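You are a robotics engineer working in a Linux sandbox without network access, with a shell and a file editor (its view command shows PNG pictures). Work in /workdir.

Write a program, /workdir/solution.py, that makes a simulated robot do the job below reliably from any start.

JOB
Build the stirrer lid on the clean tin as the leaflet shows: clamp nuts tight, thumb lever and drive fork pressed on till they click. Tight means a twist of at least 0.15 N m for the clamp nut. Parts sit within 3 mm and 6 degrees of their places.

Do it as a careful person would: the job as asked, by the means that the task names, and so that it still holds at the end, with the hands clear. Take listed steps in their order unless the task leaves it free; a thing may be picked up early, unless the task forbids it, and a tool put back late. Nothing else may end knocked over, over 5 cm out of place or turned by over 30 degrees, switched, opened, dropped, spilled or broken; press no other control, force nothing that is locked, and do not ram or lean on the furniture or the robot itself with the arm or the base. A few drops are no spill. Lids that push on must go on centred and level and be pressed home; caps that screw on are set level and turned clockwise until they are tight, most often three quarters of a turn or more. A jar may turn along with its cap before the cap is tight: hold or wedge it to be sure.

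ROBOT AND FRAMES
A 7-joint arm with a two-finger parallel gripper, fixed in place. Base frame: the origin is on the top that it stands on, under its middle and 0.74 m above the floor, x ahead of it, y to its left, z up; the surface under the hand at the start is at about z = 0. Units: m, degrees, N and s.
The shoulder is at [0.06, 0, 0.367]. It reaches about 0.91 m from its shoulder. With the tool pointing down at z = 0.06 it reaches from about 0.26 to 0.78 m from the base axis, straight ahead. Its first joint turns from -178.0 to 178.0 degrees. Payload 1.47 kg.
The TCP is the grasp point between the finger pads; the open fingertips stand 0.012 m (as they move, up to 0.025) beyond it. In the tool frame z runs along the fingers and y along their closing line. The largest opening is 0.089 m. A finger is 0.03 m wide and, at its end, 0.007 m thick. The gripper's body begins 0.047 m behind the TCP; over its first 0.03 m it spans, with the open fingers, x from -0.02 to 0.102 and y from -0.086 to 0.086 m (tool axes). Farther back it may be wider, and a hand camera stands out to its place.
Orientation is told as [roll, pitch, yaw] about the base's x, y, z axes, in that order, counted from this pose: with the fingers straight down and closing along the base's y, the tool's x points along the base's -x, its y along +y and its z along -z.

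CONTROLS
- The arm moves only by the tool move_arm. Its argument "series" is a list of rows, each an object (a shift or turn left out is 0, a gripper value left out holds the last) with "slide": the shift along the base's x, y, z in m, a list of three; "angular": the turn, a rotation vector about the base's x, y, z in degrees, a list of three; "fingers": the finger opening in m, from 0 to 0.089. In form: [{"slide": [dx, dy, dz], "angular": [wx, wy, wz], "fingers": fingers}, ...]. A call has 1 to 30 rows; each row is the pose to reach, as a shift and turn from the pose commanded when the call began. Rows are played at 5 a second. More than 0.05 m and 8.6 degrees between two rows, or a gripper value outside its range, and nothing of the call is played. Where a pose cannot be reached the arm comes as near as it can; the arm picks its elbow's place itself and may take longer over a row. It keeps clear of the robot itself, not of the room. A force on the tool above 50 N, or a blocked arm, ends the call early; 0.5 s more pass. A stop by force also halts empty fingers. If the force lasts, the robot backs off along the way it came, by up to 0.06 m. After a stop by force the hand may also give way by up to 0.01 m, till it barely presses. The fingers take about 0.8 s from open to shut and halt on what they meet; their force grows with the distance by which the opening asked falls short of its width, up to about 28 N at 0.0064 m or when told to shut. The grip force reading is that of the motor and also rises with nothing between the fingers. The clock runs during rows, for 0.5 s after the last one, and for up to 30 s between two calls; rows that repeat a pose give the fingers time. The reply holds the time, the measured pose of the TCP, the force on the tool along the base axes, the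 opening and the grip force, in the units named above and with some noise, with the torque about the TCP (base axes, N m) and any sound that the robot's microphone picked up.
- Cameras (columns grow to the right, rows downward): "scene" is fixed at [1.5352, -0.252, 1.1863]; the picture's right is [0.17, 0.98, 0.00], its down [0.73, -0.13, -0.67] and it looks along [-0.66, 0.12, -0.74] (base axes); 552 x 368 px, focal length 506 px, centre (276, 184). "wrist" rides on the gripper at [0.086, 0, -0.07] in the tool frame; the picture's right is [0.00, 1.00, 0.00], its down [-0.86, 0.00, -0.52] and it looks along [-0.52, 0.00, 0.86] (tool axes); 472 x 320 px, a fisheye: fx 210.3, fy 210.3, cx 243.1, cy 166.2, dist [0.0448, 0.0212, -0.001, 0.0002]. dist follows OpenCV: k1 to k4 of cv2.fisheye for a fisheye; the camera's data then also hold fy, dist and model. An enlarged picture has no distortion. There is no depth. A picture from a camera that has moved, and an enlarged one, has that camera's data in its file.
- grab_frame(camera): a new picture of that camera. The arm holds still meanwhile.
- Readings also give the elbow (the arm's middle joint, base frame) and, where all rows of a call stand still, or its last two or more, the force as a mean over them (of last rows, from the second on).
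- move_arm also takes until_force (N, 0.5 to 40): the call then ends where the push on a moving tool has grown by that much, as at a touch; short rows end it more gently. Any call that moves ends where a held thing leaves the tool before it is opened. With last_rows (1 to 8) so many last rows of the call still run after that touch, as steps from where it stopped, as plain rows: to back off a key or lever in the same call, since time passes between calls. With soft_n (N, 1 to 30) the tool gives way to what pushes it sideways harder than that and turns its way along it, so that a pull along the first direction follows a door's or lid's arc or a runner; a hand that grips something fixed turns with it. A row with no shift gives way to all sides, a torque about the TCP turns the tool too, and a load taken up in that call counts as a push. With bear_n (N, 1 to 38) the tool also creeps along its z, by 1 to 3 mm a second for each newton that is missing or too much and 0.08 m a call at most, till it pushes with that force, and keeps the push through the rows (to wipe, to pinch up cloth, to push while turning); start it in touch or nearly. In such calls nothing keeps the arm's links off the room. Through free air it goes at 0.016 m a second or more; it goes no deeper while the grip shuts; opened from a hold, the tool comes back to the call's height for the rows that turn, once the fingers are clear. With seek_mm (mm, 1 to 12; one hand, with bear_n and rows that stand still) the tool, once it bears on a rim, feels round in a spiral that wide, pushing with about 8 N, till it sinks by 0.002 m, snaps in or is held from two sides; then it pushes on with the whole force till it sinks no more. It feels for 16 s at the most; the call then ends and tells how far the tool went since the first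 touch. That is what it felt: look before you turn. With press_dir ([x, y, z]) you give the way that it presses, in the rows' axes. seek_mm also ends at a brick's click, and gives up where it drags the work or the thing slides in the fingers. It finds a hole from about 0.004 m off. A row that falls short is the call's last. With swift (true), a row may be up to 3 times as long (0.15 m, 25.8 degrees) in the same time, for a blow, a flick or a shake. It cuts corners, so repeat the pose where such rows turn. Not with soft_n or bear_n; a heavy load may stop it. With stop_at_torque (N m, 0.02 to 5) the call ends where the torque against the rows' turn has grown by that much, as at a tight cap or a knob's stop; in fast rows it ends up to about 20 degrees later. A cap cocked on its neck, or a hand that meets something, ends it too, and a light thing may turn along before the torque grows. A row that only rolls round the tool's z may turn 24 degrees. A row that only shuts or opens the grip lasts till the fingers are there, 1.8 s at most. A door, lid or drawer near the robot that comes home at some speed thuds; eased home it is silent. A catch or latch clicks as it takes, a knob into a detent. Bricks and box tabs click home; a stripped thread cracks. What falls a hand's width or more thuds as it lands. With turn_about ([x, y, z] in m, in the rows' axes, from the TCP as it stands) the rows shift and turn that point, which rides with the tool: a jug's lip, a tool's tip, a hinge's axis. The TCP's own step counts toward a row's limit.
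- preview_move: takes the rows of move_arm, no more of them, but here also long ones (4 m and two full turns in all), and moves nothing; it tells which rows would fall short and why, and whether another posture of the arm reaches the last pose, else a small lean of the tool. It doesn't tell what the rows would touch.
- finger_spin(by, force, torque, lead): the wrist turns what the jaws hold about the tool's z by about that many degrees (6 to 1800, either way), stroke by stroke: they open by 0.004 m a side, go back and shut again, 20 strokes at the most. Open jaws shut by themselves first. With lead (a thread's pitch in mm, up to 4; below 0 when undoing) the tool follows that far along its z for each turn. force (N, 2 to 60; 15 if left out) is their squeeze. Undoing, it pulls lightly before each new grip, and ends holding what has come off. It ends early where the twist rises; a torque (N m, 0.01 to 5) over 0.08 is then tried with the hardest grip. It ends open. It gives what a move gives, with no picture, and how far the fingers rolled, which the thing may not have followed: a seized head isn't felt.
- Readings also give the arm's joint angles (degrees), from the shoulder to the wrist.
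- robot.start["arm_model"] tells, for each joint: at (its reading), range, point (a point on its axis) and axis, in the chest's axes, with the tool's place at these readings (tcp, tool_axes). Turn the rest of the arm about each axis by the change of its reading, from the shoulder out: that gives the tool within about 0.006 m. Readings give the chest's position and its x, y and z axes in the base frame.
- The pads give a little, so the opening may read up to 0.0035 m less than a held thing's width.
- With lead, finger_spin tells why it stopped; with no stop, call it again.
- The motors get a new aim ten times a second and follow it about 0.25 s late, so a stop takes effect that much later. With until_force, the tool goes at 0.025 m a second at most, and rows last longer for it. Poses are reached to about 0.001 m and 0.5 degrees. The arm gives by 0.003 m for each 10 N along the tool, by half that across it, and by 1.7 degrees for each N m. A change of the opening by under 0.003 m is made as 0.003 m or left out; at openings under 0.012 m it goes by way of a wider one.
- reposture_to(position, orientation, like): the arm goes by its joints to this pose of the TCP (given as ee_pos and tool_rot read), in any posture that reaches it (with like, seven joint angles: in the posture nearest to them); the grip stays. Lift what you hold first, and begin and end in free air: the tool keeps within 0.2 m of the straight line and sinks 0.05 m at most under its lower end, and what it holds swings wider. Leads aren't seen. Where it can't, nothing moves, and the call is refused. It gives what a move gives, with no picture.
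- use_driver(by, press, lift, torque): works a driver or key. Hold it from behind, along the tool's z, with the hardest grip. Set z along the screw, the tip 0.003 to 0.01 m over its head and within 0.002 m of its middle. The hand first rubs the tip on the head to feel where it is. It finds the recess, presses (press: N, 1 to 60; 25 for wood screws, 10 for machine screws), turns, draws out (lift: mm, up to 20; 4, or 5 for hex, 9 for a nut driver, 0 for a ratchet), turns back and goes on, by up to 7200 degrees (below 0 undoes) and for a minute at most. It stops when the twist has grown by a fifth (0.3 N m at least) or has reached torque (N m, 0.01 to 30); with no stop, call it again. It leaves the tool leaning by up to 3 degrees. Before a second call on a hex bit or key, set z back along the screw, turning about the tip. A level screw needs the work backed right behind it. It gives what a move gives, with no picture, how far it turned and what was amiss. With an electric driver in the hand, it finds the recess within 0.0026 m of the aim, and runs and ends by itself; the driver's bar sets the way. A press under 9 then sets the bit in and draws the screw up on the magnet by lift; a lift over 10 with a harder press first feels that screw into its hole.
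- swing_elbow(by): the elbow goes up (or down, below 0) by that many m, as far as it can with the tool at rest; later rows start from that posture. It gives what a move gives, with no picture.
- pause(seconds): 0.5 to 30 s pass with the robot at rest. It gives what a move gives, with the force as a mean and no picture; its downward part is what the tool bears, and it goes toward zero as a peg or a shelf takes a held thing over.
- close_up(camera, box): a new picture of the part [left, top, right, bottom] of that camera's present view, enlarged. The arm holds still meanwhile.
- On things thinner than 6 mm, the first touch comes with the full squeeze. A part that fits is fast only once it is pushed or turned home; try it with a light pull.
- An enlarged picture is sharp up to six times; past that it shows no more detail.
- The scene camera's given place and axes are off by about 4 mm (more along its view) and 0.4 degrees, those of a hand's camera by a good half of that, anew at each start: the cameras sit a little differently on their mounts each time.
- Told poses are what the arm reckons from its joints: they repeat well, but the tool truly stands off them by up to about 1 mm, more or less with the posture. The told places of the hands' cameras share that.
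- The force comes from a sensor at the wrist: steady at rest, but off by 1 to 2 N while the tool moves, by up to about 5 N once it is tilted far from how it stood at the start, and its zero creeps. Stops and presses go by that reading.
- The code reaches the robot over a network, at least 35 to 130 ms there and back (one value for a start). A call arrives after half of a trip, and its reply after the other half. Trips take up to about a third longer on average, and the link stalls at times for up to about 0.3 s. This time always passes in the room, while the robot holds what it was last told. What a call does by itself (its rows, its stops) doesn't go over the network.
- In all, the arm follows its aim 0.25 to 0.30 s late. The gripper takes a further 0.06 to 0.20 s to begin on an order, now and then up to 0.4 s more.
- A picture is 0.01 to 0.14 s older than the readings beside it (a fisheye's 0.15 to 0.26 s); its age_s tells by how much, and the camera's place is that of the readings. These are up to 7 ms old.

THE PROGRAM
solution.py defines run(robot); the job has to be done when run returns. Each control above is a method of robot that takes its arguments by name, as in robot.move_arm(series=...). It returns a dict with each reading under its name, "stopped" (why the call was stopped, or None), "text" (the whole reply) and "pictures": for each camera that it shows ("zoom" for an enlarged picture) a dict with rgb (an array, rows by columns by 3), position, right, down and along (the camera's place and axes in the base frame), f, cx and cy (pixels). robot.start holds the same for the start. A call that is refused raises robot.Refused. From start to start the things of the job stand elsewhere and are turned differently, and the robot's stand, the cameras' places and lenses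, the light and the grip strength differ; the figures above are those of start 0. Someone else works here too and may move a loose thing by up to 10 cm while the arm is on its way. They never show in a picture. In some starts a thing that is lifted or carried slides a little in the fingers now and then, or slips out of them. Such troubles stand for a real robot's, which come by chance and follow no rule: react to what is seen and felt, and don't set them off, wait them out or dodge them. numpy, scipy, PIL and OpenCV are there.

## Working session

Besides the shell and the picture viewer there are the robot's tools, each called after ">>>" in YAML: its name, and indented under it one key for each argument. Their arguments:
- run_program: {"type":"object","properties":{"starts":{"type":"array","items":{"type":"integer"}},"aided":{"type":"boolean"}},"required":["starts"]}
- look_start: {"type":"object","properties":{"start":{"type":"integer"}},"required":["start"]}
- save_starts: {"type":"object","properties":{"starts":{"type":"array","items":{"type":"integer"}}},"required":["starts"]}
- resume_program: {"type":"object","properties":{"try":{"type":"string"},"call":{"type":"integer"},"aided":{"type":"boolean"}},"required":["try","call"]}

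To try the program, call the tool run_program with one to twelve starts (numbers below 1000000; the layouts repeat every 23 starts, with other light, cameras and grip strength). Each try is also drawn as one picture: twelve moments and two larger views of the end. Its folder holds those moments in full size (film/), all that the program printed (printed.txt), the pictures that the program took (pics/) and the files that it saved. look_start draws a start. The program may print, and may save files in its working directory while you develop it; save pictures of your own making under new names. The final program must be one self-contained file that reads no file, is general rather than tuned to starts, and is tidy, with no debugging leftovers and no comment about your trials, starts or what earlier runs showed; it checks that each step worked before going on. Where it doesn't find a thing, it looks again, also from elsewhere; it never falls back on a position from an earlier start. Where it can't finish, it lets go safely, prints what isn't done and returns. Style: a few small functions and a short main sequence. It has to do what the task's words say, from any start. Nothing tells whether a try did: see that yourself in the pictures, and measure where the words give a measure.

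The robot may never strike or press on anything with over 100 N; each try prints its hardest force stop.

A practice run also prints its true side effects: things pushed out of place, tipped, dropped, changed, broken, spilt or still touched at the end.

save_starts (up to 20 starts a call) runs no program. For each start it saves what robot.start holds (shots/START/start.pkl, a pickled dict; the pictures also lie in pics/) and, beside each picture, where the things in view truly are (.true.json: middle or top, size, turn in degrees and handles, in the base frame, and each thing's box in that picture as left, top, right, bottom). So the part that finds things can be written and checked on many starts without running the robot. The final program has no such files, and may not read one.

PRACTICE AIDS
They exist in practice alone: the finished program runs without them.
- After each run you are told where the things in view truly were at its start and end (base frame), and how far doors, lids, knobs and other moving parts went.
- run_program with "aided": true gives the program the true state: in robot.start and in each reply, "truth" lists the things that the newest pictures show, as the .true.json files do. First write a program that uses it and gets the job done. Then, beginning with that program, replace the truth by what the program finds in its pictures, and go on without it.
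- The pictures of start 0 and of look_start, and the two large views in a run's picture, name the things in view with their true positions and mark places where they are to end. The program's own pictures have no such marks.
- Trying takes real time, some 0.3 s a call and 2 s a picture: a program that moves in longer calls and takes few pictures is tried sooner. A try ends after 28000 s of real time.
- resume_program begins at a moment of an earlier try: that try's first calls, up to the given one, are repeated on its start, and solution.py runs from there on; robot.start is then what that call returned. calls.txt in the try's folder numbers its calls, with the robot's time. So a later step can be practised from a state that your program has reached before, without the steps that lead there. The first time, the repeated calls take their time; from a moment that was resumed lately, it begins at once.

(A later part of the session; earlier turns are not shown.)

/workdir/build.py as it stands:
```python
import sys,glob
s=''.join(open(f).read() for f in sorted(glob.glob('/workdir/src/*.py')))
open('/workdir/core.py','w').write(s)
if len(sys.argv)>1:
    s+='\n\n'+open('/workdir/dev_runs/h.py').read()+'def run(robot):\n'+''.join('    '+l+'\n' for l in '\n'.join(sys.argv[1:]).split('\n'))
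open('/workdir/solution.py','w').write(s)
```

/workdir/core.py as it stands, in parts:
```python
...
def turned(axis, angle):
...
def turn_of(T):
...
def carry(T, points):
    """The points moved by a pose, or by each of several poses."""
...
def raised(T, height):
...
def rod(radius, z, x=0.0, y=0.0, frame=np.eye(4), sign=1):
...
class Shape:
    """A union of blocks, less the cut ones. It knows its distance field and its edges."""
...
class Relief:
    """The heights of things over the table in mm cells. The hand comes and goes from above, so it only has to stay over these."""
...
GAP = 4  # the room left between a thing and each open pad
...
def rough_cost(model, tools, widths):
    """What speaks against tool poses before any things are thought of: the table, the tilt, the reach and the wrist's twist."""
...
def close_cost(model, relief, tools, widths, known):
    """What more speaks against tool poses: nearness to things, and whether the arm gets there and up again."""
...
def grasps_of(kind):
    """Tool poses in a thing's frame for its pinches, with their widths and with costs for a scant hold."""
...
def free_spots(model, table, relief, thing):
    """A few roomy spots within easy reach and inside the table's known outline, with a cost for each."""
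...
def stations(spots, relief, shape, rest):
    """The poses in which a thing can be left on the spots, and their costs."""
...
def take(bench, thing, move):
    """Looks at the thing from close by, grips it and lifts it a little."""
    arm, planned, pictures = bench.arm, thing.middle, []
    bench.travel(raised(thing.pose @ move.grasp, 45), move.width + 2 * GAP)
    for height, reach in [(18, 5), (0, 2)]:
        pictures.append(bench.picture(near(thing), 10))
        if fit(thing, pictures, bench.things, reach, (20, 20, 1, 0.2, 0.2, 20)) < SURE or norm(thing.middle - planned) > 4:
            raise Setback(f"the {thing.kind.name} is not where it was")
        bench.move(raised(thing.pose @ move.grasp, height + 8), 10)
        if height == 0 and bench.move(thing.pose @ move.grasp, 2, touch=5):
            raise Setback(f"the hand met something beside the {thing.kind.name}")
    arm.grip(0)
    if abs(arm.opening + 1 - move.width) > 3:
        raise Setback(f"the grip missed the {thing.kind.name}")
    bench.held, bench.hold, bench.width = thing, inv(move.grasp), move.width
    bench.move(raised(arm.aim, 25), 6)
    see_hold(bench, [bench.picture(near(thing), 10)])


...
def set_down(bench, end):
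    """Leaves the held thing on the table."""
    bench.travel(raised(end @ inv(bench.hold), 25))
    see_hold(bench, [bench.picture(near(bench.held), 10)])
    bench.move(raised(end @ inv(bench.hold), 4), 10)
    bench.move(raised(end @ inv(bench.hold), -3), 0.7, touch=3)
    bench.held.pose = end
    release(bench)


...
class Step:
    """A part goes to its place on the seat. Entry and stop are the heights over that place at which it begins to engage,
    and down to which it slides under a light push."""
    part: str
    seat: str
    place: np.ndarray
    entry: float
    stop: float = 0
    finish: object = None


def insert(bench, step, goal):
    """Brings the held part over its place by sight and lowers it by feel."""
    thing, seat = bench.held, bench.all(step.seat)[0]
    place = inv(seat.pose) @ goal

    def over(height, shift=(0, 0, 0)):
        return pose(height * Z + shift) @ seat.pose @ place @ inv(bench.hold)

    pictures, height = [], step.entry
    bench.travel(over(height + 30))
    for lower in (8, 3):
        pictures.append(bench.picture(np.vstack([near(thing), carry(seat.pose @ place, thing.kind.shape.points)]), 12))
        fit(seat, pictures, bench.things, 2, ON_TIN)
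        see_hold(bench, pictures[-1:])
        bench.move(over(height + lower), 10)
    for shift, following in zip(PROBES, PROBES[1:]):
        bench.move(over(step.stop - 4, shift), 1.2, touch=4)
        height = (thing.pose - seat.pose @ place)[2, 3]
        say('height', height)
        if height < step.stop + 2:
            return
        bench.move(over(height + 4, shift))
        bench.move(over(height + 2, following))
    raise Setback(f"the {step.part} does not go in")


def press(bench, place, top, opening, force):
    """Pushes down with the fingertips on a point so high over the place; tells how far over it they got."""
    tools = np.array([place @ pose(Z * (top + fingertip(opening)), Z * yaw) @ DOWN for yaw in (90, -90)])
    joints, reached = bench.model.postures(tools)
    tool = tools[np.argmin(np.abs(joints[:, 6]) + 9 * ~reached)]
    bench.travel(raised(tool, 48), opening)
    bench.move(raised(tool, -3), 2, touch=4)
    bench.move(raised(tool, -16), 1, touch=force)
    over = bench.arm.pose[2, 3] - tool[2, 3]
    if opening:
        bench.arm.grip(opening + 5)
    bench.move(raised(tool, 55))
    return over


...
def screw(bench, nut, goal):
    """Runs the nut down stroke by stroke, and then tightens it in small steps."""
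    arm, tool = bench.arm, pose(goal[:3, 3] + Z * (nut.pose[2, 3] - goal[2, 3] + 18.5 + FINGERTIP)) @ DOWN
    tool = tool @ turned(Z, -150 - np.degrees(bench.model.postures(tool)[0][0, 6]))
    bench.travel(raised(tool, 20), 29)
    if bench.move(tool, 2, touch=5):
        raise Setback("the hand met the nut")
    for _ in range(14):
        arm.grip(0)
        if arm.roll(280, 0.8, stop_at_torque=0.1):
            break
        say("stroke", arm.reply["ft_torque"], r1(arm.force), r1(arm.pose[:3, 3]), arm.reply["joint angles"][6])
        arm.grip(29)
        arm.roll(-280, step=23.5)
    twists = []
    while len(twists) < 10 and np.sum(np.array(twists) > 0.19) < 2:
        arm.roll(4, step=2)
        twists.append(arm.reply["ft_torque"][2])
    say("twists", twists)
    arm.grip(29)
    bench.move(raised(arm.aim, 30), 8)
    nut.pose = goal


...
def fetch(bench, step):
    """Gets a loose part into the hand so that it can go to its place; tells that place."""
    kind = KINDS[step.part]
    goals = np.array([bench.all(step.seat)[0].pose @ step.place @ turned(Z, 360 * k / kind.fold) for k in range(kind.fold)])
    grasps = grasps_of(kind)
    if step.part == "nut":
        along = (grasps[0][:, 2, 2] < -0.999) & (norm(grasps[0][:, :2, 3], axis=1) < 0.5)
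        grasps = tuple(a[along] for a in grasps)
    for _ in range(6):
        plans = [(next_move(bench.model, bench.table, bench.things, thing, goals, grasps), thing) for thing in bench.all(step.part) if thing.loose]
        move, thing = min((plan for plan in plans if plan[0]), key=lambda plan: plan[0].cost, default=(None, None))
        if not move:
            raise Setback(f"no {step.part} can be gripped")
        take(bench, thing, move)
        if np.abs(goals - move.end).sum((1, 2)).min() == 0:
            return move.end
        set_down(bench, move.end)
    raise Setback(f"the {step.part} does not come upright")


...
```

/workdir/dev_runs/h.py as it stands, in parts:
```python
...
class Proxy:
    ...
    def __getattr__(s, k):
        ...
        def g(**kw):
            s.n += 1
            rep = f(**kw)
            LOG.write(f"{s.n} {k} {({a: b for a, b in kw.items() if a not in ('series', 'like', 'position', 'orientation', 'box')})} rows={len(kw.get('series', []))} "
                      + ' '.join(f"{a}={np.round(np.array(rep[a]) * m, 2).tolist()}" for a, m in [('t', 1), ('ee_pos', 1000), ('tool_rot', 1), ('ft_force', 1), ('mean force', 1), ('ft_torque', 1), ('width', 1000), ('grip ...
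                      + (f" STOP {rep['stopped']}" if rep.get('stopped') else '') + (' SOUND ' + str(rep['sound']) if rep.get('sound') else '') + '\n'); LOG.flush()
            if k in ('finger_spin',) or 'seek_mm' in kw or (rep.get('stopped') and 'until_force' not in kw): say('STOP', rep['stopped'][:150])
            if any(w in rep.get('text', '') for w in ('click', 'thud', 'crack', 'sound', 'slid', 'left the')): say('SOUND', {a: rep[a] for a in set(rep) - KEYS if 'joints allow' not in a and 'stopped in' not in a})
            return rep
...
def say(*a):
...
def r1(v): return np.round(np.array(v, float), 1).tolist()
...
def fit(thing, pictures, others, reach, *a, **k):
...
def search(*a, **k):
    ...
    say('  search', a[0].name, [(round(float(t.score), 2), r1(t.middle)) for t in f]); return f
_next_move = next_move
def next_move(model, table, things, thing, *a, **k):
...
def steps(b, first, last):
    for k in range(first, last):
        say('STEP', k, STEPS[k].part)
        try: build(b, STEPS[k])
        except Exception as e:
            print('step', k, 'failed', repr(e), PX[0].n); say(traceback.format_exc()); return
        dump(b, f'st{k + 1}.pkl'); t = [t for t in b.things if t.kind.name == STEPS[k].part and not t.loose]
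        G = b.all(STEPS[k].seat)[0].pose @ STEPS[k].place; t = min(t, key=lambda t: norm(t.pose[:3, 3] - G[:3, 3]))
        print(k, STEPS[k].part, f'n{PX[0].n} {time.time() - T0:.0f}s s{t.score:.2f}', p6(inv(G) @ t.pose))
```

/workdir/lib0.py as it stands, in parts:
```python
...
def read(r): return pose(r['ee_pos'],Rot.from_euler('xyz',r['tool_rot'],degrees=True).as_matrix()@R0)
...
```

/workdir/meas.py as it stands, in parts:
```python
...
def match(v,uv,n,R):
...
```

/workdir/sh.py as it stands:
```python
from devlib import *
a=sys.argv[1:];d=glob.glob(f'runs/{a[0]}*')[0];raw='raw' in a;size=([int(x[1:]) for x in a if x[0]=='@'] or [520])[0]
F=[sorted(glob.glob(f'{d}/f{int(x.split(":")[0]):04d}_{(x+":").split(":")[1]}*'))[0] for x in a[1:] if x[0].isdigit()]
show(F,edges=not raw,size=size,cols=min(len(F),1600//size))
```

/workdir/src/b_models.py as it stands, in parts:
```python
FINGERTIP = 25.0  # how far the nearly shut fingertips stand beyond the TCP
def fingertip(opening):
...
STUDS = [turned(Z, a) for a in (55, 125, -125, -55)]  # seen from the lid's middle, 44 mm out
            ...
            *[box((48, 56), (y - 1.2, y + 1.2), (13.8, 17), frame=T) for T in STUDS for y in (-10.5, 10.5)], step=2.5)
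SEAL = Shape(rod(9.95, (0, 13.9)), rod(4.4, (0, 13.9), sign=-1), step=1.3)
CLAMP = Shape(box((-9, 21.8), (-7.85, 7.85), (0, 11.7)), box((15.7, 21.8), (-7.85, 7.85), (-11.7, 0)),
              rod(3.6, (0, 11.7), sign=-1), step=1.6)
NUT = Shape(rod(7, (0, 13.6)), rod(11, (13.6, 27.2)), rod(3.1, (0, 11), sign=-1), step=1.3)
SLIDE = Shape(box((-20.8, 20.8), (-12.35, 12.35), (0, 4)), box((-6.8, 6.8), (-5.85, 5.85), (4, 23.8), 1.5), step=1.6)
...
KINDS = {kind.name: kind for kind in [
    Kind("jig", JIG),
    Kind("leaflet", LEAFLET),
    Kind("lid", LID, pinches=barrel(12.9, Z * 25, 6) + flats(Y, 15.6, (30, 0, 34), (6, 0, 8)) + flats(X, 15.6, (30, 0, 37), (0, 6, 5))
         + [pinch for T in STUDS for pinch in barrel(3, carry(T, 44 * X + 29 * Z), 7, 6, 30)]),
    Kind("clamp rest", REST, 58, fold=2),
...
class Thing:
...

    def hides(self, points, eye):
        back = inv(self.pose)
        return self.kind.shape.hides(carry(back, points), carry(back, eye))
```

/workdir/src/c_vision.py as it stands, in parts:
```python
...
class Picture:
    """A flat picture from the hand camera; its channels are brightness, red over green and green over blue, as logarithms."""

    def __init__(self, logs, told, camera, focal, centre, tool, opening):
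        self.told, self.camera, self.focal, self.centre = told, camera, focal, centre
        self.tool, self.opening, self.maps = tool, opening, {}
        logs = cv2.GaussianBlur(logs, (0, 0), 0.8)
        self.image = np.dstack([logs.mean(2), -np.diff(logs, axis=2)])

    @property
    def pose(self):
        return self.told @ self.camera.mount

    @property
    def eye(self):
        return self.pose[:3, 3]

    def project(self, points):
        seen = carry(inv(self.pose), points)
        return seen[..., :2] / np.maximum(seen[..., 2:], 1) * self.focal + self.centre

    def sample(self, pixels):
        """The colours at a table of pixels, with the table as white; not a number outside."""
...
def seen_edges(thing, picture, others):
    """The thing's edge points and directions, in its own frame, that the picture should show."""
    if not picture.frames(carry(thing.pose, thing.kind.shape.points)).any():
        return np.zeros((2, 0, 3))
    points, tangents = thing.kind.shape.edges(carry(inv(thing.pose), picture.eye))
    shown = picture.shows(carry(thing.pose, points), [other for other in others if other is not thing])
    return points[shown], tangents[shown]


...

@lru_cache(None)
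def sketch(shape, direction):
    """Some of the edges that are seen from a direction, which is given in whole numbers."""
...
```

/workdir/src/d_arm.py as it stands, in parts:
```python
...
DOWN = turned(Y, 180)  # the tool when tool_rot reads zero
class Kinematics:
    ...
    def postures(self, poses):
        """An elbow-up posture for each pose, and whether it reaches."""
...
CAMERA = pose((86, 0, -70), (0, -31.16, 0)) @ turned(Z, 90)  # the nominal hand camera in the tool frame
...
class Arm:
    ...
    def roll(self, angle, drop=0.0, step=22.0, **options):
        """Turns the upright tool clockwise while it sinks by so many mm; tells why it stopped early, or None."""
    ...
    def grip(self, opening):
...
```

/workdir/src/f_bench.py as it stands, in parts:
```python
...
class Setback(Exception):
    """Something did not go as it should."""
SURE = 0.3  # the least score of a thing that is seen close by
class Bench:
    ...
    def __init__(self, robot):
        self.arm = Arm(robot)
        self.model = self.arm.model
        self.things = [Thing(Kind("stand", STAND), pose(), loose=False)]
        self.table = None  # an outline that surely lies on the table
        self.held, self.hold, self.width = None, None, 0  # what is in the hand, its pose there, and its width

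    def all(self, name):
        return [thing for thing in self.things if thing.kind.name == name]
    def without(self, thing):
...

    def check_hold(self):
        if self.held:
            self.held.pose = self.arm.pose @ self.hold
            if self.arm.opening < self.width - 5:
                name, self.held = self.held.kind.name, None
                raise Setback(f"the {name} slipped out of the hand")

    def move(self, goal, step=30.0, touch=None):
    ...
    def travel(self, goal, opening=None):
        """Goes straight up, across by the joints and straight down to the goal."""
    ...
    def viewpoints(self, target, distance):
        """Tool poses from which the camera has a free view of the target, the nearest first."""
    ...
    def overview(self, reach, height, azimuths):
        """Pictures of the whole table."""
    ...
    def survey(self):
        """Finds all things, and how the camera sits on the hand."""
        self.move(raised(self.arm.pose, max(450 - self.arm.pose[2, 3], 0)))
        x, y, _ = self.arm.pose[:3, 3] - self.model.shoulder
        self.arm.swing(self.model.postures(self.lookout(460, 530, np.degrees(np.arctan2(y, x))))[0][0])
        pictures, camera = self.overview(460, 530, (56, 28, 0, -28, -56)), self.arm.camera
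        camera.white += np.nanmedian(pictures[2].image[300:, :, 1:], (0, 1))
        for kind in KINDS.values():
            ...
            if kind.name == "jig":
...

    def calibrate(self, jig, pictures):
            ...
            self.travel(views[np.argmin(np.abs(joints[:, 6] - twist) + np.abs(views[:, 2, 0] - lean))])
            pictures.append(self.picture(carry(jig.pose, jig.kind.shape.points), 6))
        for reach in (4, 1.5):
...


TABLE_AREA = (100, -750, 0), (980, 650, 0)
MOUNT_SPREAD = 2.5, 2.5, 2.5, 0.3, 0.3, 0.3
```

```bash
cd /workdir && python3 - <<'E'
p='/workdir/src/b_models.py';s=open(p).read()
s=s.replace("NUT = Shape(rod(7, (0, 13.6)), rod(11, (13.6, 27.2))","NUT = Shape(rod(6.95, (0, 13.5)), rod(10.9, (13.5, 27))").replace("rod(9.95, (0, 13.9))","rod(9.9, (0, 13.9))")
s=s.replace('''    def hides(self, points, eye):
        back = inv(self.pose)''','''    @property
    def points(self):
        return carry(self.pose, self.kind.shape.points)

    def hides(self, points, eye):
        back = inv(self.pose)''')
open(p,'w').write(s)
p='/workdir/src/c_vision.py';s=open(p).read()
s=s.replace("carry(thing.pose, thing.kind.shape.points)","thing.points")
s=s.replace('''@lru_cache(None)
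def sketch(''','''def best_fit(thing, poses, pictures, others, spread, axes=np.eye(3)):
    """A copy of the thing, fitted from whichever of the poses leads to the best match."""
    trials, others = [Thing(thing.kind, T) for T in poses], [other for other in others if other is not thing]
    return max(trials, key=lambda trial: fit(trial, pictures, others, 3, spread, axes))


@lru_cache(None)
def sketch(''')
open(p,'w').write(s)
p='/workdir/src/f_bench.py';s=open(p).read()
s=s.replace("carry(jig.pose, jig.kind.shape.points)","jig.points")
s=s.replace('''

TABLE_AREA =''','''
    def look_round(self, kind, spot, reach):
        """Looks from two sides for a thing of this kind within reach of a spot, and adds it if it is there."""
        corners = spot + (reach + kind.shape.radius) * np.array([X + Y, X - Y, Y - X, -X - Y])
        views, pictures = self.viewpoints(spot, 150 + 1.1 * (reach + kind.shape.radius)), []
        while len(views) and len(pictures) < 2:
            self.travel(views[0])
            pictures.append(self.picture(np.vstack([corners, spot + Z * kind.shape.radius]), 5))
            views = views[norm((views @ CAMERA)[:, :3, 3] - pictures[-1].eye, axis=1) > 120]
        found = search(kind, pictures, self.things, (spot - reach * (X + Y), spot + reach * (X + Y)), 1, kind.rests) if pictures else []
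        self.things += [thing for thing in found if thing.score > SURE]
        return any(thing.score > SURE for thing in found)

    def find(self, kind, last_seen):
        """Finds a thing that is missing: near its last place, or else anywhere on the table."""
        if last_seen is not None and self.look_round(kind, last_seen * (1, 1, 0), 115):
            return
        for reach, height, azimuths in LOOKOUTS:
            for guess in search(kind, self.overview(reach, height, azimuths), self.things, TABLE_AREA, 3, kind.rests):
                if self.look_round(kind, guess.middle * (1, 1, 0), 25):
                    return
        raise Setback(f"a {kind.name} is nowhere to be seen")


LOOKOUTS = [(460, 530, (56, 28, 0, -28, -56)), (600, 450, (45, 22, 0, -22, -45)), (330, 450, (70, 35, 0, -35, -70))]
TABLE_AREA =''')
s=s.replace("self.overview(460, 530, (56, 28, 0, -28, -56))","self.overview(*LOOKOUTS[0])")
s=s.replace('''        self.held, self.hold, self.width = None, None, 0  # what is in the hand, its pose there, and its width
''','''        self.held, self.hold, self.width = None, None, 0  # what is in the hand, its pose there, and its width
        self.last_seen = {}  # for each kind, where one went missing
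''')
s=s.replace('''    def check_hold(self):
        if self.held:
            self.held.pose = self.arm.pose @ self.hold
            if self.arm.opening < self.width - 5:
                name, self.held = self.held.kind.name, None
                raise Setback(f"the {name} slipped out of the hand")
''','''    def lose(self, thing, why):
        """Forgets where the thing is, so that it will be looked for."""
        self.things, self.held = self.without(thing), None
        self.last_seen[thing.kind] = thing.middle
        raise Setback(f"the {thing.kind.name} {why}")

    def check_hold(self):
        if self.held:
            self.held.pose = self.arm.pose @ self.hold
            if self.arm.opening < self.width - 5:
                self.lose(self.held, "slipped out of the hand")
''')
s=s.replace('''    def find(self, kind, last_seen):''','''    def find(self, kind):''').replace("if last_seen is not None and self.look_round(kind, last_seen * (1, 1, 0), 115):","if kind in self.last_seen and self.look_round(kind, self.last_seen[kind] * (1, 1, 0), 115):")
open(p,'w').write(s)
E
cat > src/g_job.py <<'E'


# ---------------------------------------------------------------- handling

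FIRM = 1.5, 1, 0.15, 0.3, 1, 1  # how a thing may sit in the hand if it has not slid
SLID = 4, 1, 4, 0.3, 5, 1
ON_TIN = 1, 1, 0.3, 0.1, 0.1, 0.7


def take(bench, thing, move):
    """Looks at the thing from close by, grips it and lifts it a little."""
    arm, planned, pictures = bench.arm, thing.middle, []
    bench.travel(raised(thing.pose @ move.grasp, 45), move.width + 2 * GAP)
    for height, reach in [(26, 5), (8, 2)]:
        pictures.append(bench.picture(thing.points, 10))
        if fit(thing, pictures, bench.things, reach, (20, 20, 0.5, 0.2, 0.2, 20)) < SURE:
            bench.lose(thing, "is not where it was")
        if norm(thing.middle - planned) > 4:
            raise Setback(f"the {thing.kind.name} has shifted")
        bench.move(raised(thing.pose @ move.grasp, height), 10)
    if bench.move(thing.pose @ move.grasp, 2, touch=5):
        bench.lose(thing, "cannot be reached as it seemed")
    arm.grip(0)
    if abs(arm.opening + 1 - move.width) > 3:
        arm.grip(move.width + 2 * GAP)
        bench.lose(thing, "was missed by the grip")
    bench.held, bench.hold, bench.width = thing, inv(move.grasp), move.width
    bench.move(raised(arm.aim, 25), 6)
    see_hold(bench, bench.picture(thing.points, 10))


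def see_hold(bench, picture):
    """Measures how the thing sits in the hand, where it may have slid or swung."""
    thing, tool = bench.held, bench.arm.pose
    slips = [raised(tool @ turned(Y, swing) @ bench.hold, -drop) for drop in (0, 3, 7, 12) for swing in (0, -8, 8)]
    slid = best_fit(thing, slips, [picture], bench.things, SLID, tool[:3, :3])
    if slid.score > fit(thing, [picture], bench.things, 3, FIRM, tool[:3, :3]) + 0.04:
        say("SLID", r1((slid.middle - thing.middle) @ tool[:3, :3]), r1(turn_of(slid.pose @ inv(thing.pose)) @ tool[:3, :3]), round(slid.score, 2))
        thing.pose, thing.score = slid.pose, slid.score
    bench.hold = inv(tool) @ thing.pose


def release(bench):
    bench.held = None
    bench.arm.grip(bench.width + 2 * GAP - 1)
    bench.move(raised(bench.arm.aim, 30), 8)


def set_down(bench, end):
    """Leaves the held thing on the table."""
    bench.travel(raised(end @ inv(bench.hold), 25))
    see_hold(bench, bench.picture(bench.held.points, 10))
    bench.move(raised(end @ inv(bench.hold), 5), 10)
    bench.move(raised(end @ inv(bench.hold), -3), 0.7, touch=3)
    bench.held.pose = end
    release(bench)


def put_away(bench):
    """Leaves the held thing on any free spot."""
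    thing, relief = bench.held, Relief(bench.without(bench.held))
    spots = free_spots(bench.model, bench.table, relief, thing)
    ends, costs = map(np.concatenate, zip(*(stations(spots, relief, thing.kind.shape, rest) for rest in thing.kind.rests)))
    tools, widths = ends @ inv(bench.hold), np.full(len(ends), bench.width)
    costs = costs + rough_cost(bench.model, tools, widths)
    best = np.argsort(costs)[:100]
    costs = costs[best] + close_cost(bench.model, relief, tools[best], widths[best], {})
    set_down(bench, ends[best[costs.argmin()]])


@dataclass
class Step:
    """A part goes to its place on the seat. Entry and stop are the heights over that place at which it begins to engage,
    and down to which it slides under a light push."""
    part: str
    seat: str
    place: np.ndarray
    entry: float
    stop: float = 0
    finish: object = None


def insert(bench, step, goal):
    """Brings the held part over its place by sight and lowers it by feel."""
    thing, seat = bench.held, bench.all(step.seat)[0]
    place = inv(seat.pose) @ goal

    def over(height, shift=(0, 0, 0)):
        return pose(height * Z + shift) @ seat.pose @ place @ inv(bench.hold)

    pictures, height = [], step.entry
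    bench.travel(over(height + 30))
    for lower in (10, 3):
        pictures.append(bench.picture(np.vstack([thing.points, carry(seat.pose @ place, thing.kind.shape.points)]), 12))
        fit(seat, pictures, bench.things, 2, ON_TIN)
        see_hold(bench, pictures[-1])
        bench.move(over(height + lower), 10)
    probe, free = 0, bench.arm.force[2]
    while probe + 1 < len(PROBES):
        bench.move(over(step.stop - 4, PROBES[probe]), 1.2, touch=4)
        before, height = height, (thing.pose - seat.pose @ place)[2, 3]
        say("height", round(height, 1))
        if height < step.stop + 2:
            return
        bench.move(over(height + 1.5, PROBES[probe]))
        if bench.arm.force[2] < free - 1.2:  # it has caught, and would lift its seat
            bench.move(over(height, PROBES[probe]))
            return
        bench.move(over(height + 4, PROBES[probe]))
        probe = 0 if probe and height < before - 5 else probe + 1
        bench.move(over(height + 2, PROBES[probe]))
    raise Setback(f"the {step.part} does not go in")


def press(bench, place, top, opening, force):
    """Pushes down with the fingertips on a point so high over the place; tells how far over it they got."""
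    tools = np.array([place @ pose(Z * (top + fingertip(opening)), Z * yaw) @ DOWN for yaw in (90, -90)])
    joints, reached = bench.model.postures(tools)
    tool = tools[np.argmin(np.abs(joints[:, 6]) + 9 * ~reached)]
    bench.travel(raised(tool, 48), opening)
    bench.move(raised(tool, -3), 2, touch=4)
    bench.move(raised(tool, -16), 1, touch=force)
    over = bench.arm.pose[2, 3] - tool[2, 3]
    if opening:
        bench.arm.grip(opening + 5)
    bench.move(raised(tool, 55))
    return over


def press_seal(bench, thing, goal):
    say("pressed", press(bench, goal, 14, 13.5, 33))


def press_lever(bench, thing, goal):
    say("pressed", press(bench, goal, 11.5, 0, 38))


def press_fork(bench, thing, goal):
    say("pressed", press(bench, goal, 18.9, 0, 38))


def screw(bench, nut, goal):
    """Runs the nut down stroke by stroke, and then tightens it in small steps."""
    arm, tool = bench.arm, pose(goal[:3, 3] + Z * (nut.pose[2, 3] - goal[2, 3] + 18.5 + FINGERTIP)) @ DOWN
    tool = tool @ turned(Z, -150 - np.degrees(bench.model.postures(tool)[0][0, 6]))
    bench.travel(raised(tool, 20), 29)
    if bench.move(tool, 2, touch=5):
        raise Setback("the hand met the nut")
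    for _ in range(14):
        arm.grip(0)
        if arm.roll(280, 0.8, stop_at_torque=0.1):
            break
        arm.grip(29)
        arm.roll(-280, step=23.5)
    twists = []
    while len(twists) < 10 and np.sum(np.array(twists) > 0.19) < 2:
        arm.roll(4, step=2)
        twists.append(arm.reply["ft_torque"][2])
    say("twists", _, twists)
    arm.grip(29)
    bench.move(raised(arm.aim, 30), 8)


PROBES = [np.zeros(3)] + [carry(turned(Z, 360 * k / n), X * radius) for radius, n in [(1, 6), (2, 12)] for k in range(n)]
STEPS = [Step("paddle", "jig", pose(Z * 12), 120),
         Step("lid", "jig", pose(Z * 124.5), 70),
         Step("seal", "lid", pose(Z * 32.5), 38, 34, press_seal),
         *[Step("clamp", "lid", T @ pose((44, 0, 14)), 23) for T in STUDS],
         *[Step("nut", "lid", T @ pose((44, 0, 26)), 11, 6, screw) for T in STUDS],
         Step("slide", "lid", pose((-45.6, 0, 20)), 4),
         Step("spring", "lid", pose((61.9, 0, 24)), 11),
         Step("lever", "lid", pose((30, 0, 44)), 9, 6, press_lever),
         Step("fork", "lid", pose(Z * 59), 11, 8, press_fork)]


def fetch(bench, step):
    """Gets a loose part into the hand so that it can go to its place; tells that place."""
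    kind = KINDS[step.part]
    goals = np.array([bench.all(step.seat)[0].pose @ step.place @ turned(Z, 360 * k / kind.fold) for k in range(kind.fold)])
    grasps = grasps_of(kind)
    if step.part == "nut":
        along = (grasps[0][:, 2, 2] < -0.999) & (norm(grasps[0][:, :2, 3], axis=1) < 0.5)
        grasps = tuple(a[along] for a in grasps)
    while len(bench.all(step.part)) < kind.count:
        bench.find(kind)
    for _ in range(6):
        plans = [(next_move(bench.model, bench.table, bench.things, thing, goals, grasps), thing) for thing in bench.all(step.part) if thing.loose]
        move, thing = min((plan for plan in plans if plan[0]), key=lambda plan: plan[0].cost, default=(None, None))
        if not move:
            raise Setback(f"no {step.part} can be gripped")
        take(bench, thing, move)
        if np.abs(goals - move.end).sum((1, 2)).min() == 0:
            return move.end
        set_down(bench, move.end)
    raise Setback(f"the {step.part} does not come upright")


def build(bench, step):
    seat = bench.all(step.seat)[0]
    place = inv(seat.pose) @ (goal := fetch(bench, step))
    insert(bench, step, goal)
    thing, goal = bench.held, seat.pose @ place
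    thing.loose = False
    release(bench)
    if step.finish:
        fit(thing, [bench.picture(thing.points, 10)], bench.things, 3, (2, 2, 2, 1, 1, 3))
        step.finish(bench, thing, goal)
    picture = bench.picture(np.vstack([thing.points, carry(goal, thing.kind.shape.points)]), 10)
    seen = best_fit(thing, [raised(goal, height) for height in (0, 3, 6, step.entry)], [picture], bench.things, (1, 1, 3, 1, 1, 3))
    thing.pose = seen.pose
    fit(thing, [picture], bench.things, 2, (1, 1, 3, 1, 1, 3))


def persist(bench, step):
    for _ in range(5):
        try:
            return build(bench, step)
        except Setback as setback:
            print(f"{setback}; trying again")
            say("SETBACK", setback)
            if bench.held:
                put_away(bench)
    raise Setback(f"the {step.part} is not in place")
E
python3 - <<'E'
p='/workdir/dev_runs/h.py';s=open(p).read()
s=s.replace("try: build(b, STEPS[k])","try: persist(b, STEPS[k])")
s=s.replace("_next_move = next_move","""_best_fit = best_fit
def best_fit(*a, **k):
    QUIET[0] += 1; f = _best_fit(*a, **k); QUIET[0] -= 1
    return f
_next_move = next_move""")
open(p,'w').write(s)
E
./py build.py "b=restore(robot,'/workdir/runs/015_start10/st7.pkl'); steps(b,7,15)"; ./py -c "import solution"; rm -f log.txt detail.txt
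```

```text
(no output)
```

>>> resume_program:
  try: "015_start10"
  call: 328

```text
start 10: the program ran to its end; ended at 1358 s after 635 calls; force stops 0; side effects: none; picture: runs/020_start10/film.png
truly, at the start (base frame, m): stirrer paddle middle [0.768, -0.366, 0.092], turned 19.0 degrees; stirrer lid middle [0.219, -0.23, 0.027], turned -39.0 degrees; shaft seal middle [0.331, 0.035, 0.007], turned 168.0 degrees; rim clamp middle [0.411, -0.488, 0.007], turned 64.0 degrees; rim clamp middle [0.398, -0.362, 0.007], turned 133.0 degrees; rim clamp middle [0.47, -0.519, 0.007], turned 0.0 degrees; rim clamp middle [0.484, -0.357, 0.007], turned -129.0 degrees; pouring slide middle [0.647, -0.245, 0.012], turned -11.0 degrees; lever spring middle [0.629, -0.543, 0.009], turned 22.0 degrees; clamp nut middle [0.316, -0.363, 0.011], turned 44.0 degrees; clamp nut middle [0.516, -0.388, 0.011], turned -157.0 degrees; clamp nut middle [0.577, -0.176, 0.011], turned 92.0 degrees; clamp nut middle [0.576, -0.448, 0.011], turned 71.0 degrees; thumb lever middle [0.322, -0.045, 0.006], turned -126.0 degrees; drive fork middle [0.352, -0.087, 0.008], turned -117.0 degrees; leaflet middle [0.479, 0.136, 0.133], turned -36.0 degrees
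truly, at the end (base frame, m): stirrer paddle middle [0.425, -0.211, 0.104], turned -45.0 degrees; stirrer lid middle [0.444, -0.231, 0.152], turned -45.0 degrees; shaft seal middle [0.425, -0.211, 0.167], turned 110.0 degrees; rim clamp middle [0.375, -0.22, 0.14], turned -170.0 degrees; rim clamp middle [0.434, -0.162, 0.14], turned 85.0 degrees; rim clamp middle [0.476, -0.203, 0.14], turned 9.0 degrees; rim clamp middle [0.416, -0.262, 0.14], turned -100.0 degrees; pouring slide middle [0.395, -0.18, 0.16], turned -45.0 degrees; lever spring middle [0.469, -0.256, 0.16], turned 36.0 degrees; clamp nut middle [0.469, -0.204, 0.166], turned 167.0 degrees; clamp nut middle [0.382, -0.219, 0.166], turned 171.0 degrees; clamp nut middle [0.433, -0.168, 0.166], turned 174.0 degrees; clamp nut middle [0.418, -0.255, 0.166], turned -11.0 degrees; thumb lever middle [0.468, -0.256, 0.176], turned -47.0 degrees; drive fork middle [0.352, -0.087, 0.008], turned -117.0 degrees; clamp rest middle [0.531, -0.502, 0.006], turned -45.0 degrees
7 nut n427 243s s0.65 [1.0, 0.4, 0.8, 0.1, -1.3, 180.0]
8 nut n525 483s s0.66 [0.3, -1.6, 0.5, 0.7, -1.0, 105.0]
9 nut n632 719s s0.68 [-0.4, -1.1, 1.3, -0.4, -0.1, -15.0]
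10 nut n752 949s s0.67 [0.9, 1.3, 1.9, 0.6, 0.7, 105.0]
11 slide n780 979s s0.72 [2.6, 0.1, 5.2, 0.4, -0.6, -179.3]
12 spring n805 1016s s0.72 [-0.6, 0.5, 2.0, 0.8, -0.1, 75.0]
the lever does not go in; trying again
13 lever n962 1208s s0.80 [0.9, 1.0, 1.2, 0.4, 0.1, -0.2]
the arm finds no way; trying again
the arm finds no way; trying again
the arm finds no way; trying again
the arm finds no way; trying again
the arm finds no way; trying again
step 14 failed Setback('the fork is not in place') 963
```

```bash
cd /workdir && grep -E "SLID|twists|height|SETBACK|SOUND|pressed|STEP|search" runs/020_start10/detail.txt | cut -c1-150 | tr '\n' '|' | sed 's/|\[[0-9]*\] height/ h/g' | tr '|' '\n'; awk '/STEP 11/,/STEP 12/' runs/020_start10/detail.txt | cut -c1-150;  awk '/STEP 14/,/SETBACK/' runs/020_start10/detail.txt | cut -c1-150 | head
```

```text
[329] STEP 7 nut h 6.5
[424] twists 7 [0.14, 0.19, 0.22, 0.22]
[427] STEP 8 nut
[469] SLID [-1.1, -0.0, 1.3] [-0.0, 0.2, 0.0] 0.69 h 7.4
[522] twists 7 [0.08, 0.24, 0.22]
[525] STEP 9 nut
[547] SLID [-1.1, 0.1, 1.2] [-0.0, 0.1, -0.0] 0.77
[567] SLID [-1.2, -0.0, 1.3] [-0.0, 0.1, -0.0] 0.71 h 9.6 h 10.0 h 5.9
[629] twists 7 [0.07, 0.14, 0.17, 0.23, 0.23]
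[632] STEP 10 nut
[672] SLID [-1.6, -0.0, 1.8] [-0.0, -0.1, 0.4] 0.67
[697] SLID [-1.4, -0.0, 1.5] [-0.0, 0.1, -0.0] 0.7 h 5.8
[749] twists 7 [0.16, 0.24, 0.23]
[752] STEP 11 slide
[766] SLID [-2.2, -0.1, 3.5] [-0.0, -0.0, 0.0] 0.69 h 0.6
[780] STEP 12 spring
[793] SLID [-4.8, -0.7, 5.4] [-0.0, 2.0, -0.1] 0.8 h -1.3
[805] STEP 13 lever h 9.4 h 9.3 h 9.5 h 9.3 h 9.4 h 9.4 h 9.4 h 9.3 h 9.3 h 9.4 h 9.4 h 9.5 h 9.3 h 9.1 h 9.3 h 9.2 h 9.4 h 9.2
[908] SETBACK the lever does not go in
[916] SLID [0.1, 0.0, 2.8] [-0.0, 2.1, 0.1] 0.74 h 9.3 h 2.3
[960] pressed 0.7469114066443296
[962] STEP 14 fork
[963] SETBACK the arm finds no way
[963] SETBACK the arm finds no way
[963] SETBACK the arm finds no way
[963] SETBACK the arm finds no way
[963] SETBACK the arm finds no way
    try: persist(b, STEPS[k])
[752] STEP 11 slide
[752]   plan slide [647.5, -245.3, 11.9] c0.1 w12 t6/6 to[394.1, -177.5, 145.3] at[-0.6, 0.0, 22.0]
[753]   line  left[-0.9, 0.1, 0.0] f[-0.5, 0.9, 0.2] w29.3  
[754]   grip 20.0 -> 20.4 0.0N f[-0.4, 1.0, 0.1]
[758]   fit slide n1 s0.63 d[-0.4, -0.4, -0.2] r[-0.0, -0.0, -0.1] at[647.0, -245.7, 11.7]
[760]   fit slide n2 s0.73 d[-0.3, -0.2, -0.3] r[-0.1, -0.0, 0.7] at[646.8, -245.9, 11.4]
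[762]   line 5 left[-0.1, -0.2, -0.2] f[-0.5, 0.8, 0.1] w20.4  
[763]   grip 0.0 -> 12.0 27.8N f[-0.5, 0.9, 0.2]
[766]   fit slide n1 s0.64 d[-0.7, -0.8, 0.0] r[0.0, 0.1, -0.0] at[646.2, -245.3, 36.1] hand
[766] SLID [-2.2, -0.1, 3.5] [-0.0, -0.0, 0.0] 0.69
[770]   line  left[-0.2, 0.6, -0.3] f[-0.4, 0.8, -0.2] w12.0  
[772]   fit lid n1 s0.39 d[0.3, -0.3, -0.0] r[-0.0, -0.0, -0.2] at[443.3, -230.2, 151.4]
[772]   fit slide n1 s0.71 d[-0.2, 0.1, 0.0] r[-0.0, 0.0, 0.0] at[393.6, -176.9, 190.8] hand
[773]   line  left[0.4, -0.5, 0.9] f[-0.5, 1.0, 0.0] w12.0  
[775]   fit lid n2 s0.45 d[-0.2, -0.1, -0.0] r[-0.0, -0.0, -0.1] at[443.1, -230.2, 151.4]
[775]   fit slide n1 s0.70 d[-0.0, -0.1, -0.0] r[-0.0, -0.0, 0.2] at[395.0, -178.2, 172.0] hand
[776]   line  left[-0.6, -0.0, -0.6] f[-0.6, 0.8, 0.1] w12.0  
[777]   line 4 left[0.2, -0.4, 4.6] f[-0.8, 0.9, 0.9] w12.0 stopped in row 8: the force on 
[777] height 0.6
[778]   grip 19.0 -> 18.9 0.0N f[-0.6, 0.9, 0.4]
[779]   line  left[0.6, 0.5, 0.1] f[-0.7, 1.1, 0.2] w18.9  
[780]   fit slide n1 s0.72 d[0.8, -0.9, 1.8] r[-0.4, 0.1, 0.1] at[396.3, -179.5, 162.3]
[780] STEP 12 spring
[962] STEP 14 fork
[962]   plan fork [352.8, -86.2, 7.6] c5.2 w48 t16/-84 to[425.2, -210.8, 184.0] at[1.4, 0.0, 23.2]
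[963]   grip 56.0 -> 55.6 0.1N f[-0.8, 1.3, 0.1]
[963] SETBACK the arm finds no way
```

View /workdir/runs/020_start10/film.png

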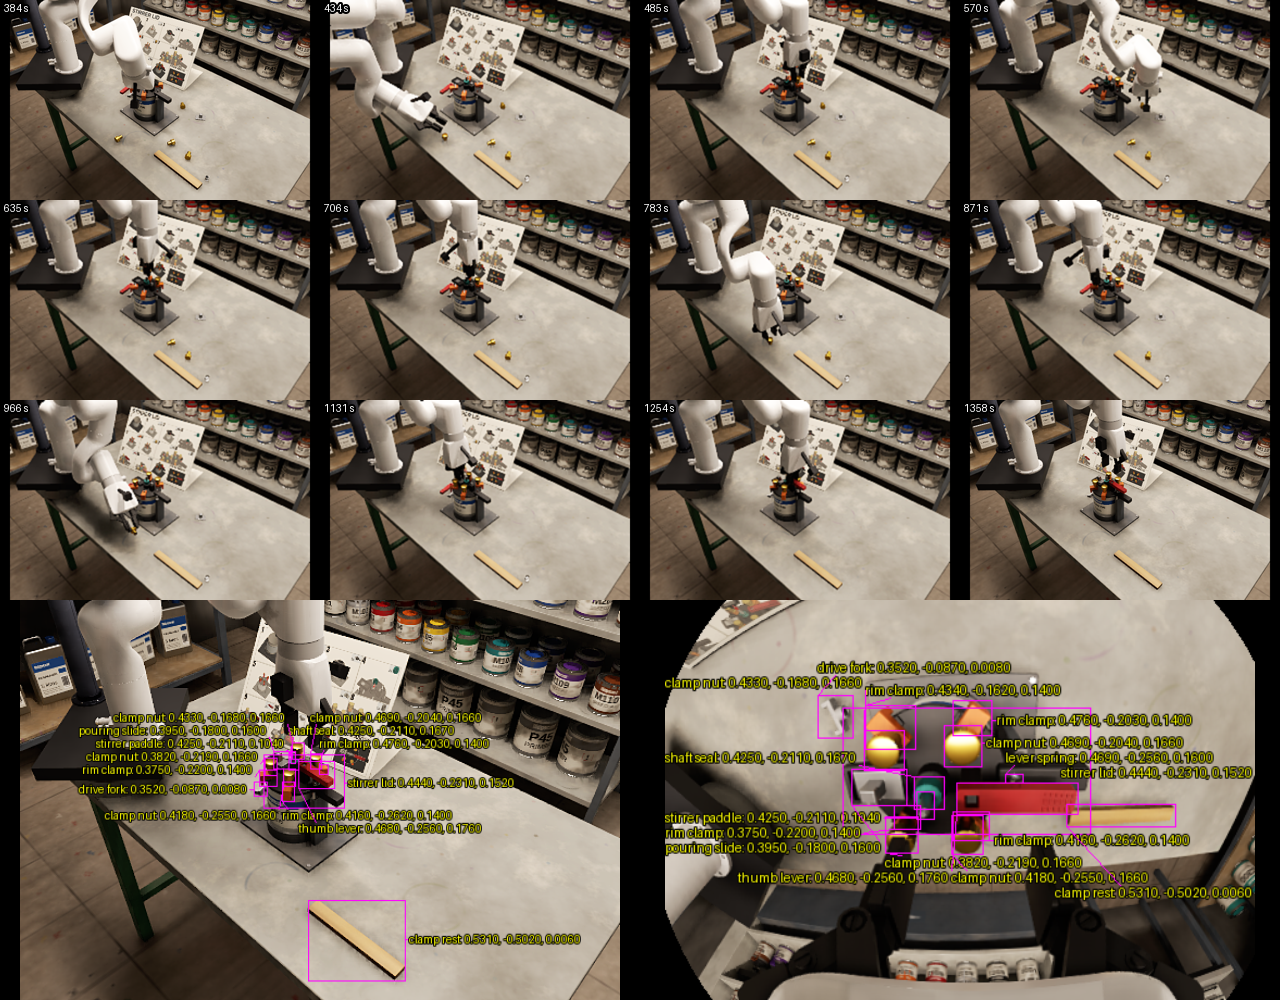

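```bash
cd /workdir && ls runs/020_start10/f07[5-9]* runs/020_start10/f0[89]* | sed 's/.*\///' | tr '\n' ' '; ./py sh.py 020 760 766 775:slide 780 raw @400; mv tmp/a.png tmp/b.png;  ./py sh.py 020 760 766 775:slide 780 @400; ./py -c "
import cv2,numpy as np
cv2.imwrite('tmp/a.png',np.vstack([cv2.imread('tmp/b.png'),cv2.imread('tmp/a.png')]))"; sed -n '/^95[5-9]/p;/^96/p' runs/020_start10/log.txt | cut -c1-250; tail -12 runs/020_start10/calls.txt | cut -c1-200
```

```text
f0752_nut.pkl f0758_slide.pkl f0760_slide.pkl f0766_slide.pkl f0772_lid.pkl f0772_slide.pkl f0775_lid.pkl f0775_slide.pkl f0780_slide.pkl f0786_spring.pkl f0788_spring.pkl f0793_spring.pkl f0798_lid.pkl f0798_spring.pkl f0800_lid.pkl f0800_spring.pkl f0805_spring.pkl f0814_lever.pkl f0817_lever.pkl f0825_lever.pkl f0832_lever.pkl f0832_lid.pkl f0835_lever.pkl f0835_lid.pkl f0916_lever.pkl f0925_lever.pkl f0928_lever.pkl f0934_lever.pkl f0940_lever.pkl f0940_lid.pkl f0943_lever.pkl f0943_lid.pkl f0953_lever.pkl f0962_lever.pkl 955 move_arm {} rows=1 t=1338.6 ee_pos=[449.1, -237.2, 236.1] tool_rot=[-0.2, 0.2, 132.9] ft_force=[-0.5, 1.2, -0.1] mean force=[-0.8, 1.19, -0.12] ft_torque=[-0.19, -0.06, 0.01] width=0.0 gripper_force=22.0
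956 reposture_to {} rows=0 t=1341.3 ee_pos=[445.8, -233.1, 253.4] tool_rot=[-0.1, 0.0, -136.9] ft_force=[-0.7, 1.4, -0.1] ft_torque=[-0.21, -0.1, 0.01] width=0.0 gripper_force=22.3
957 move_arm {} rows=3 t=1342.4 ee_pos=[445.8, -233.1, 253.2] tool_rot=[-0.1, 0.0, -137.0] ft_force=[-0.8, 1.4, 0.0] mean force=[-0.75, 1.24, 0.03] ft_torque=[-0.21, -0.11, 0.01] width=0.0 gripper_force=22.9
958 move_arm {'until_force': 4} rows=28 t=1348.1 ee_pos=[446.2, -233.3, 206.6] tool_rot=[-0.1, 0.0, -137.0] ft_force=[-0.8, 1.5, 1.1] ft_torque=[-0.22, -0.08, 0.02] width=0.0 gripper_force=21.7 STOP stopped in row 26: the force on the tool changed by
959 move_arm {'until_force': 38} rows=20 t=1352.8 ee_pos=[446.5, -233.8, 205.6] tool_rot=[-0.2, 0.0, -137.0] ft_force=[-1.3, 1.7, 1.2] mean force=[-14.09, 8.69, 33.71] ft_torque=[-0.22, -0.1, 0.01] width=0.0 gripper_force=21.9 STOP stopped in row 20:
960 move_arm {} rows=4 t=1354.2 ee_pos=[445.6, -232.1, 259.2] tool_rot=[0.1, 0.1, -137.0] ft_force=[-0.6, 1.2, 0.0] mean force=[-1.1, 1.45, 0.43] ft_torque=[-0.19, -0.08, 0.01] width=0.0 gripper_force=22.9
961 close_up {'camera': 'wrist'} rows=0 
962 close_up {'camera': 'wrist'} rows=0 
963 move_arm {} rows=1 t=1357.8 ee_pos=[445.9, -232.3, 260.1] tool_rot=[0.1, 0.1, -137.0] ft_force=[-0.8, 1.2, 0.1] mean force=[-0.79, 1.32, 0.12] ft_torque=[-0.2, -0.11, 0.0] width=55.6 gripper_force=0.1
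952 1336.0 s close_up
953 1336.1 s close_up
954 1337.4 s move_arm
955 1338.6 s move_arm
956 1341.3 s reposture_to
957 1342.4 s move_arm
958 1348.1 s move_arm
959 1352.8 s move_arm
960 1354.2 s move_arm
961 1354.2 s close_up
962 1354.3 s close_up
963 1357.8 s move_arm
```

View /workdir/tmp/a.png

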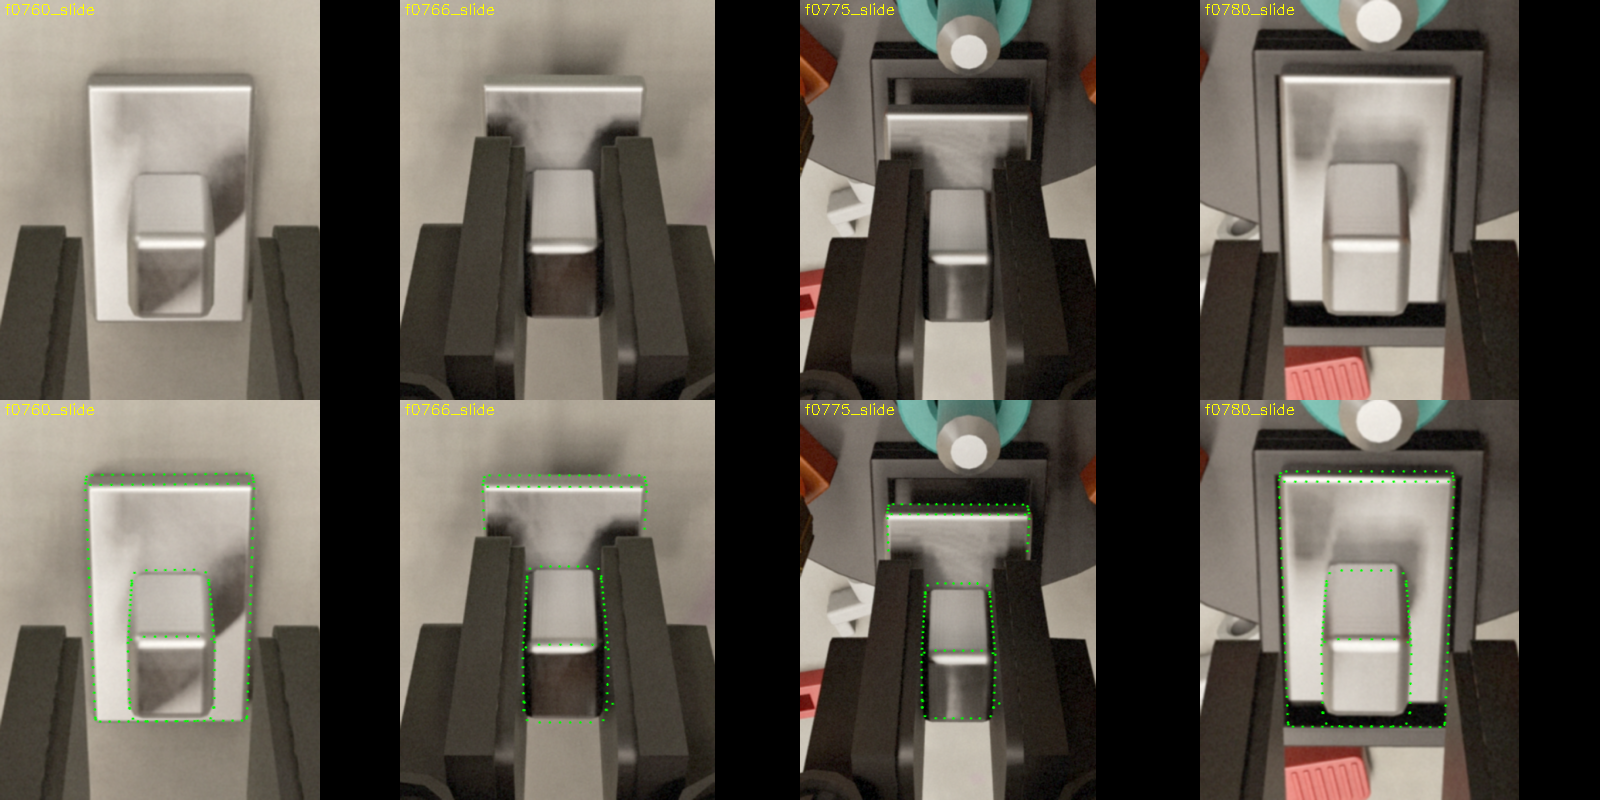

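```bash
cd /workdir && ./py sh.py 020 788 793 800:spring 805 @400; mv tmp/a.png tmp/b.png;  ./py sh.py 020 835:lever 835:lid 943:lever 962 @400; ./py -c "
import cv2,numpy as np
cv2.imwrite('tmp/a.png',np.vstack([cv2.imread('tmp/b.png'),cv2.imread('tmp/a.png')]))"; awk '/STEP 13/,/STEP 14/' runs/020_start10/detail.txt | grep -E "fit|plan|grip" | cut -c1-150
```

```text
[805]   plan lever [323.2, -45.0, 6.6] c0.9 w18 t-7/-7 to[445.9, -233.6, 169.1] at[26.3, 0.0, 21.3]
[807]   grip 26.0 -> 26.0 0.0N f[-0.6, 1.0, 0.2]
[814]   fit lever n1 s0.79 d[-0.4, -0.8, -0.1] r[-0.0, 0.0, -0.1] at[322.9, -45.8, 6.4]
[817]   fit lever n2 s0.83 d[-0.3, -0.1, -0.2] r[-0.0, 0.0, 0.0] at[322.6, -46.0, 6.3]
[820]   grip 0.0 -> 17.9 28.4N f[-0.7, 1.2, 0.5]
[825]   fit lever n1 s0.76 d[0.0, -1.1, 0.0] r[-0.0, 0.6, -0.5] at[323.5, -46.4, 31.1] hand
[832]   fit lid n1 s0.28 d[-0.3, 0.6, 0.0] r[-0.0, 0.0, -0.3] at[442.8, -230.0, 151.5]
[832]   fit lever n1 s0.74 d[0.4, 0.2, -0.0] r[0.0, -0.3, 0.0] at[467.6, -256.9, 213.5] hand
[835]   fit lid n2 s0.38 d[-0.1, -0.0, -0.0] r[-0.0, 0.0, -0.1] at[442.7, -230.0, 151.4]
[835]   fit lever n1 s0.76 d[0.1, -0.1, 0.0] r[0.0, 0.0, 0.2] at[467.2, -255.4, 193.7] hand
[916]   fit lever n1 s0.63 d[-0.1, 0.5, 0.0] r[0.0, -0.0, 0.1] at[559.6, -100.5, 30.2] hand
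[919]   grip 25.0 -> 24.8 0.1N f[-0.7, 1.2, 0.3]
[920]   plan lever [560.0, -100.0, 5.7] c0.6 w18 t0/0 to[445.5, -233.0, 169.1] at[26.3, 0.0, 24.2]
[921]   grip 26.0 -> 24.8 0.1N f[-0.7, 1.2, -0.2]
[925]   fit lever n1 s0.80 d[-0.5, 0.2, 0.1] r[-0.0, -0.0, -0.3] at[559.5, -99.8, 5.9]
[928]   fit lever n2 s0.68 d[0.0, 0.1, -0.0] r[-0.0, -0.0, -0.2] at[559.5, -99.8, 5.8]
[931]   grip 0.0 -> 17.9 28.2N f[-0.9, 1.2, 0.1]
[934]   fit lever n1 s0.77 d[0.2, -1.0, 0.0] r[-0.0, 0.4, -0.4] at[560.0, -98.9, 30.4] hand
[940]   fit lid n1 s0.32 d[0.2, 0.1, -0.0] r[-0.0, -0.0, -0.1] at[442.9, -229.9, 151.4]
[940]   fit lever n1 s0.73 d[-0.4, -0.3, -0.0] r[0.0, -0.4, 0.0] at[467.4, -255.7, 213.5] hand
[943]   fit lid n2 s0.39 d[0.0, 0.2, -0.0] r[-0.0, -0.0, 0.1] at[443.0, -229.7, 151.4]
[943]   fit lever n1 s0.72 d[-0.3, 0.1, -0.0] r[0.0, -0.0, -0.0] at[466.2, -255.3, 193.8] hand
[950]   grip 25.0 -> 24.8 0.1N f[-0.7, 1.3, 0.3]
[953]   fit lever n1 s0.76 d[0.4, -0.2, 0.2] r[-0.3, -0.3, -0.2] at[468.3, -255.8, 177.3]
[955]   grip 0.0 -> 0.0 22.0N f[-0.8, 1.2, -0.1]
[962]   fit lever n1 s0.80 d[0.1, 0.1, 0.2] r[0.2, 0.0, -0.1] at[468.3, -255.6, 175.9]
```

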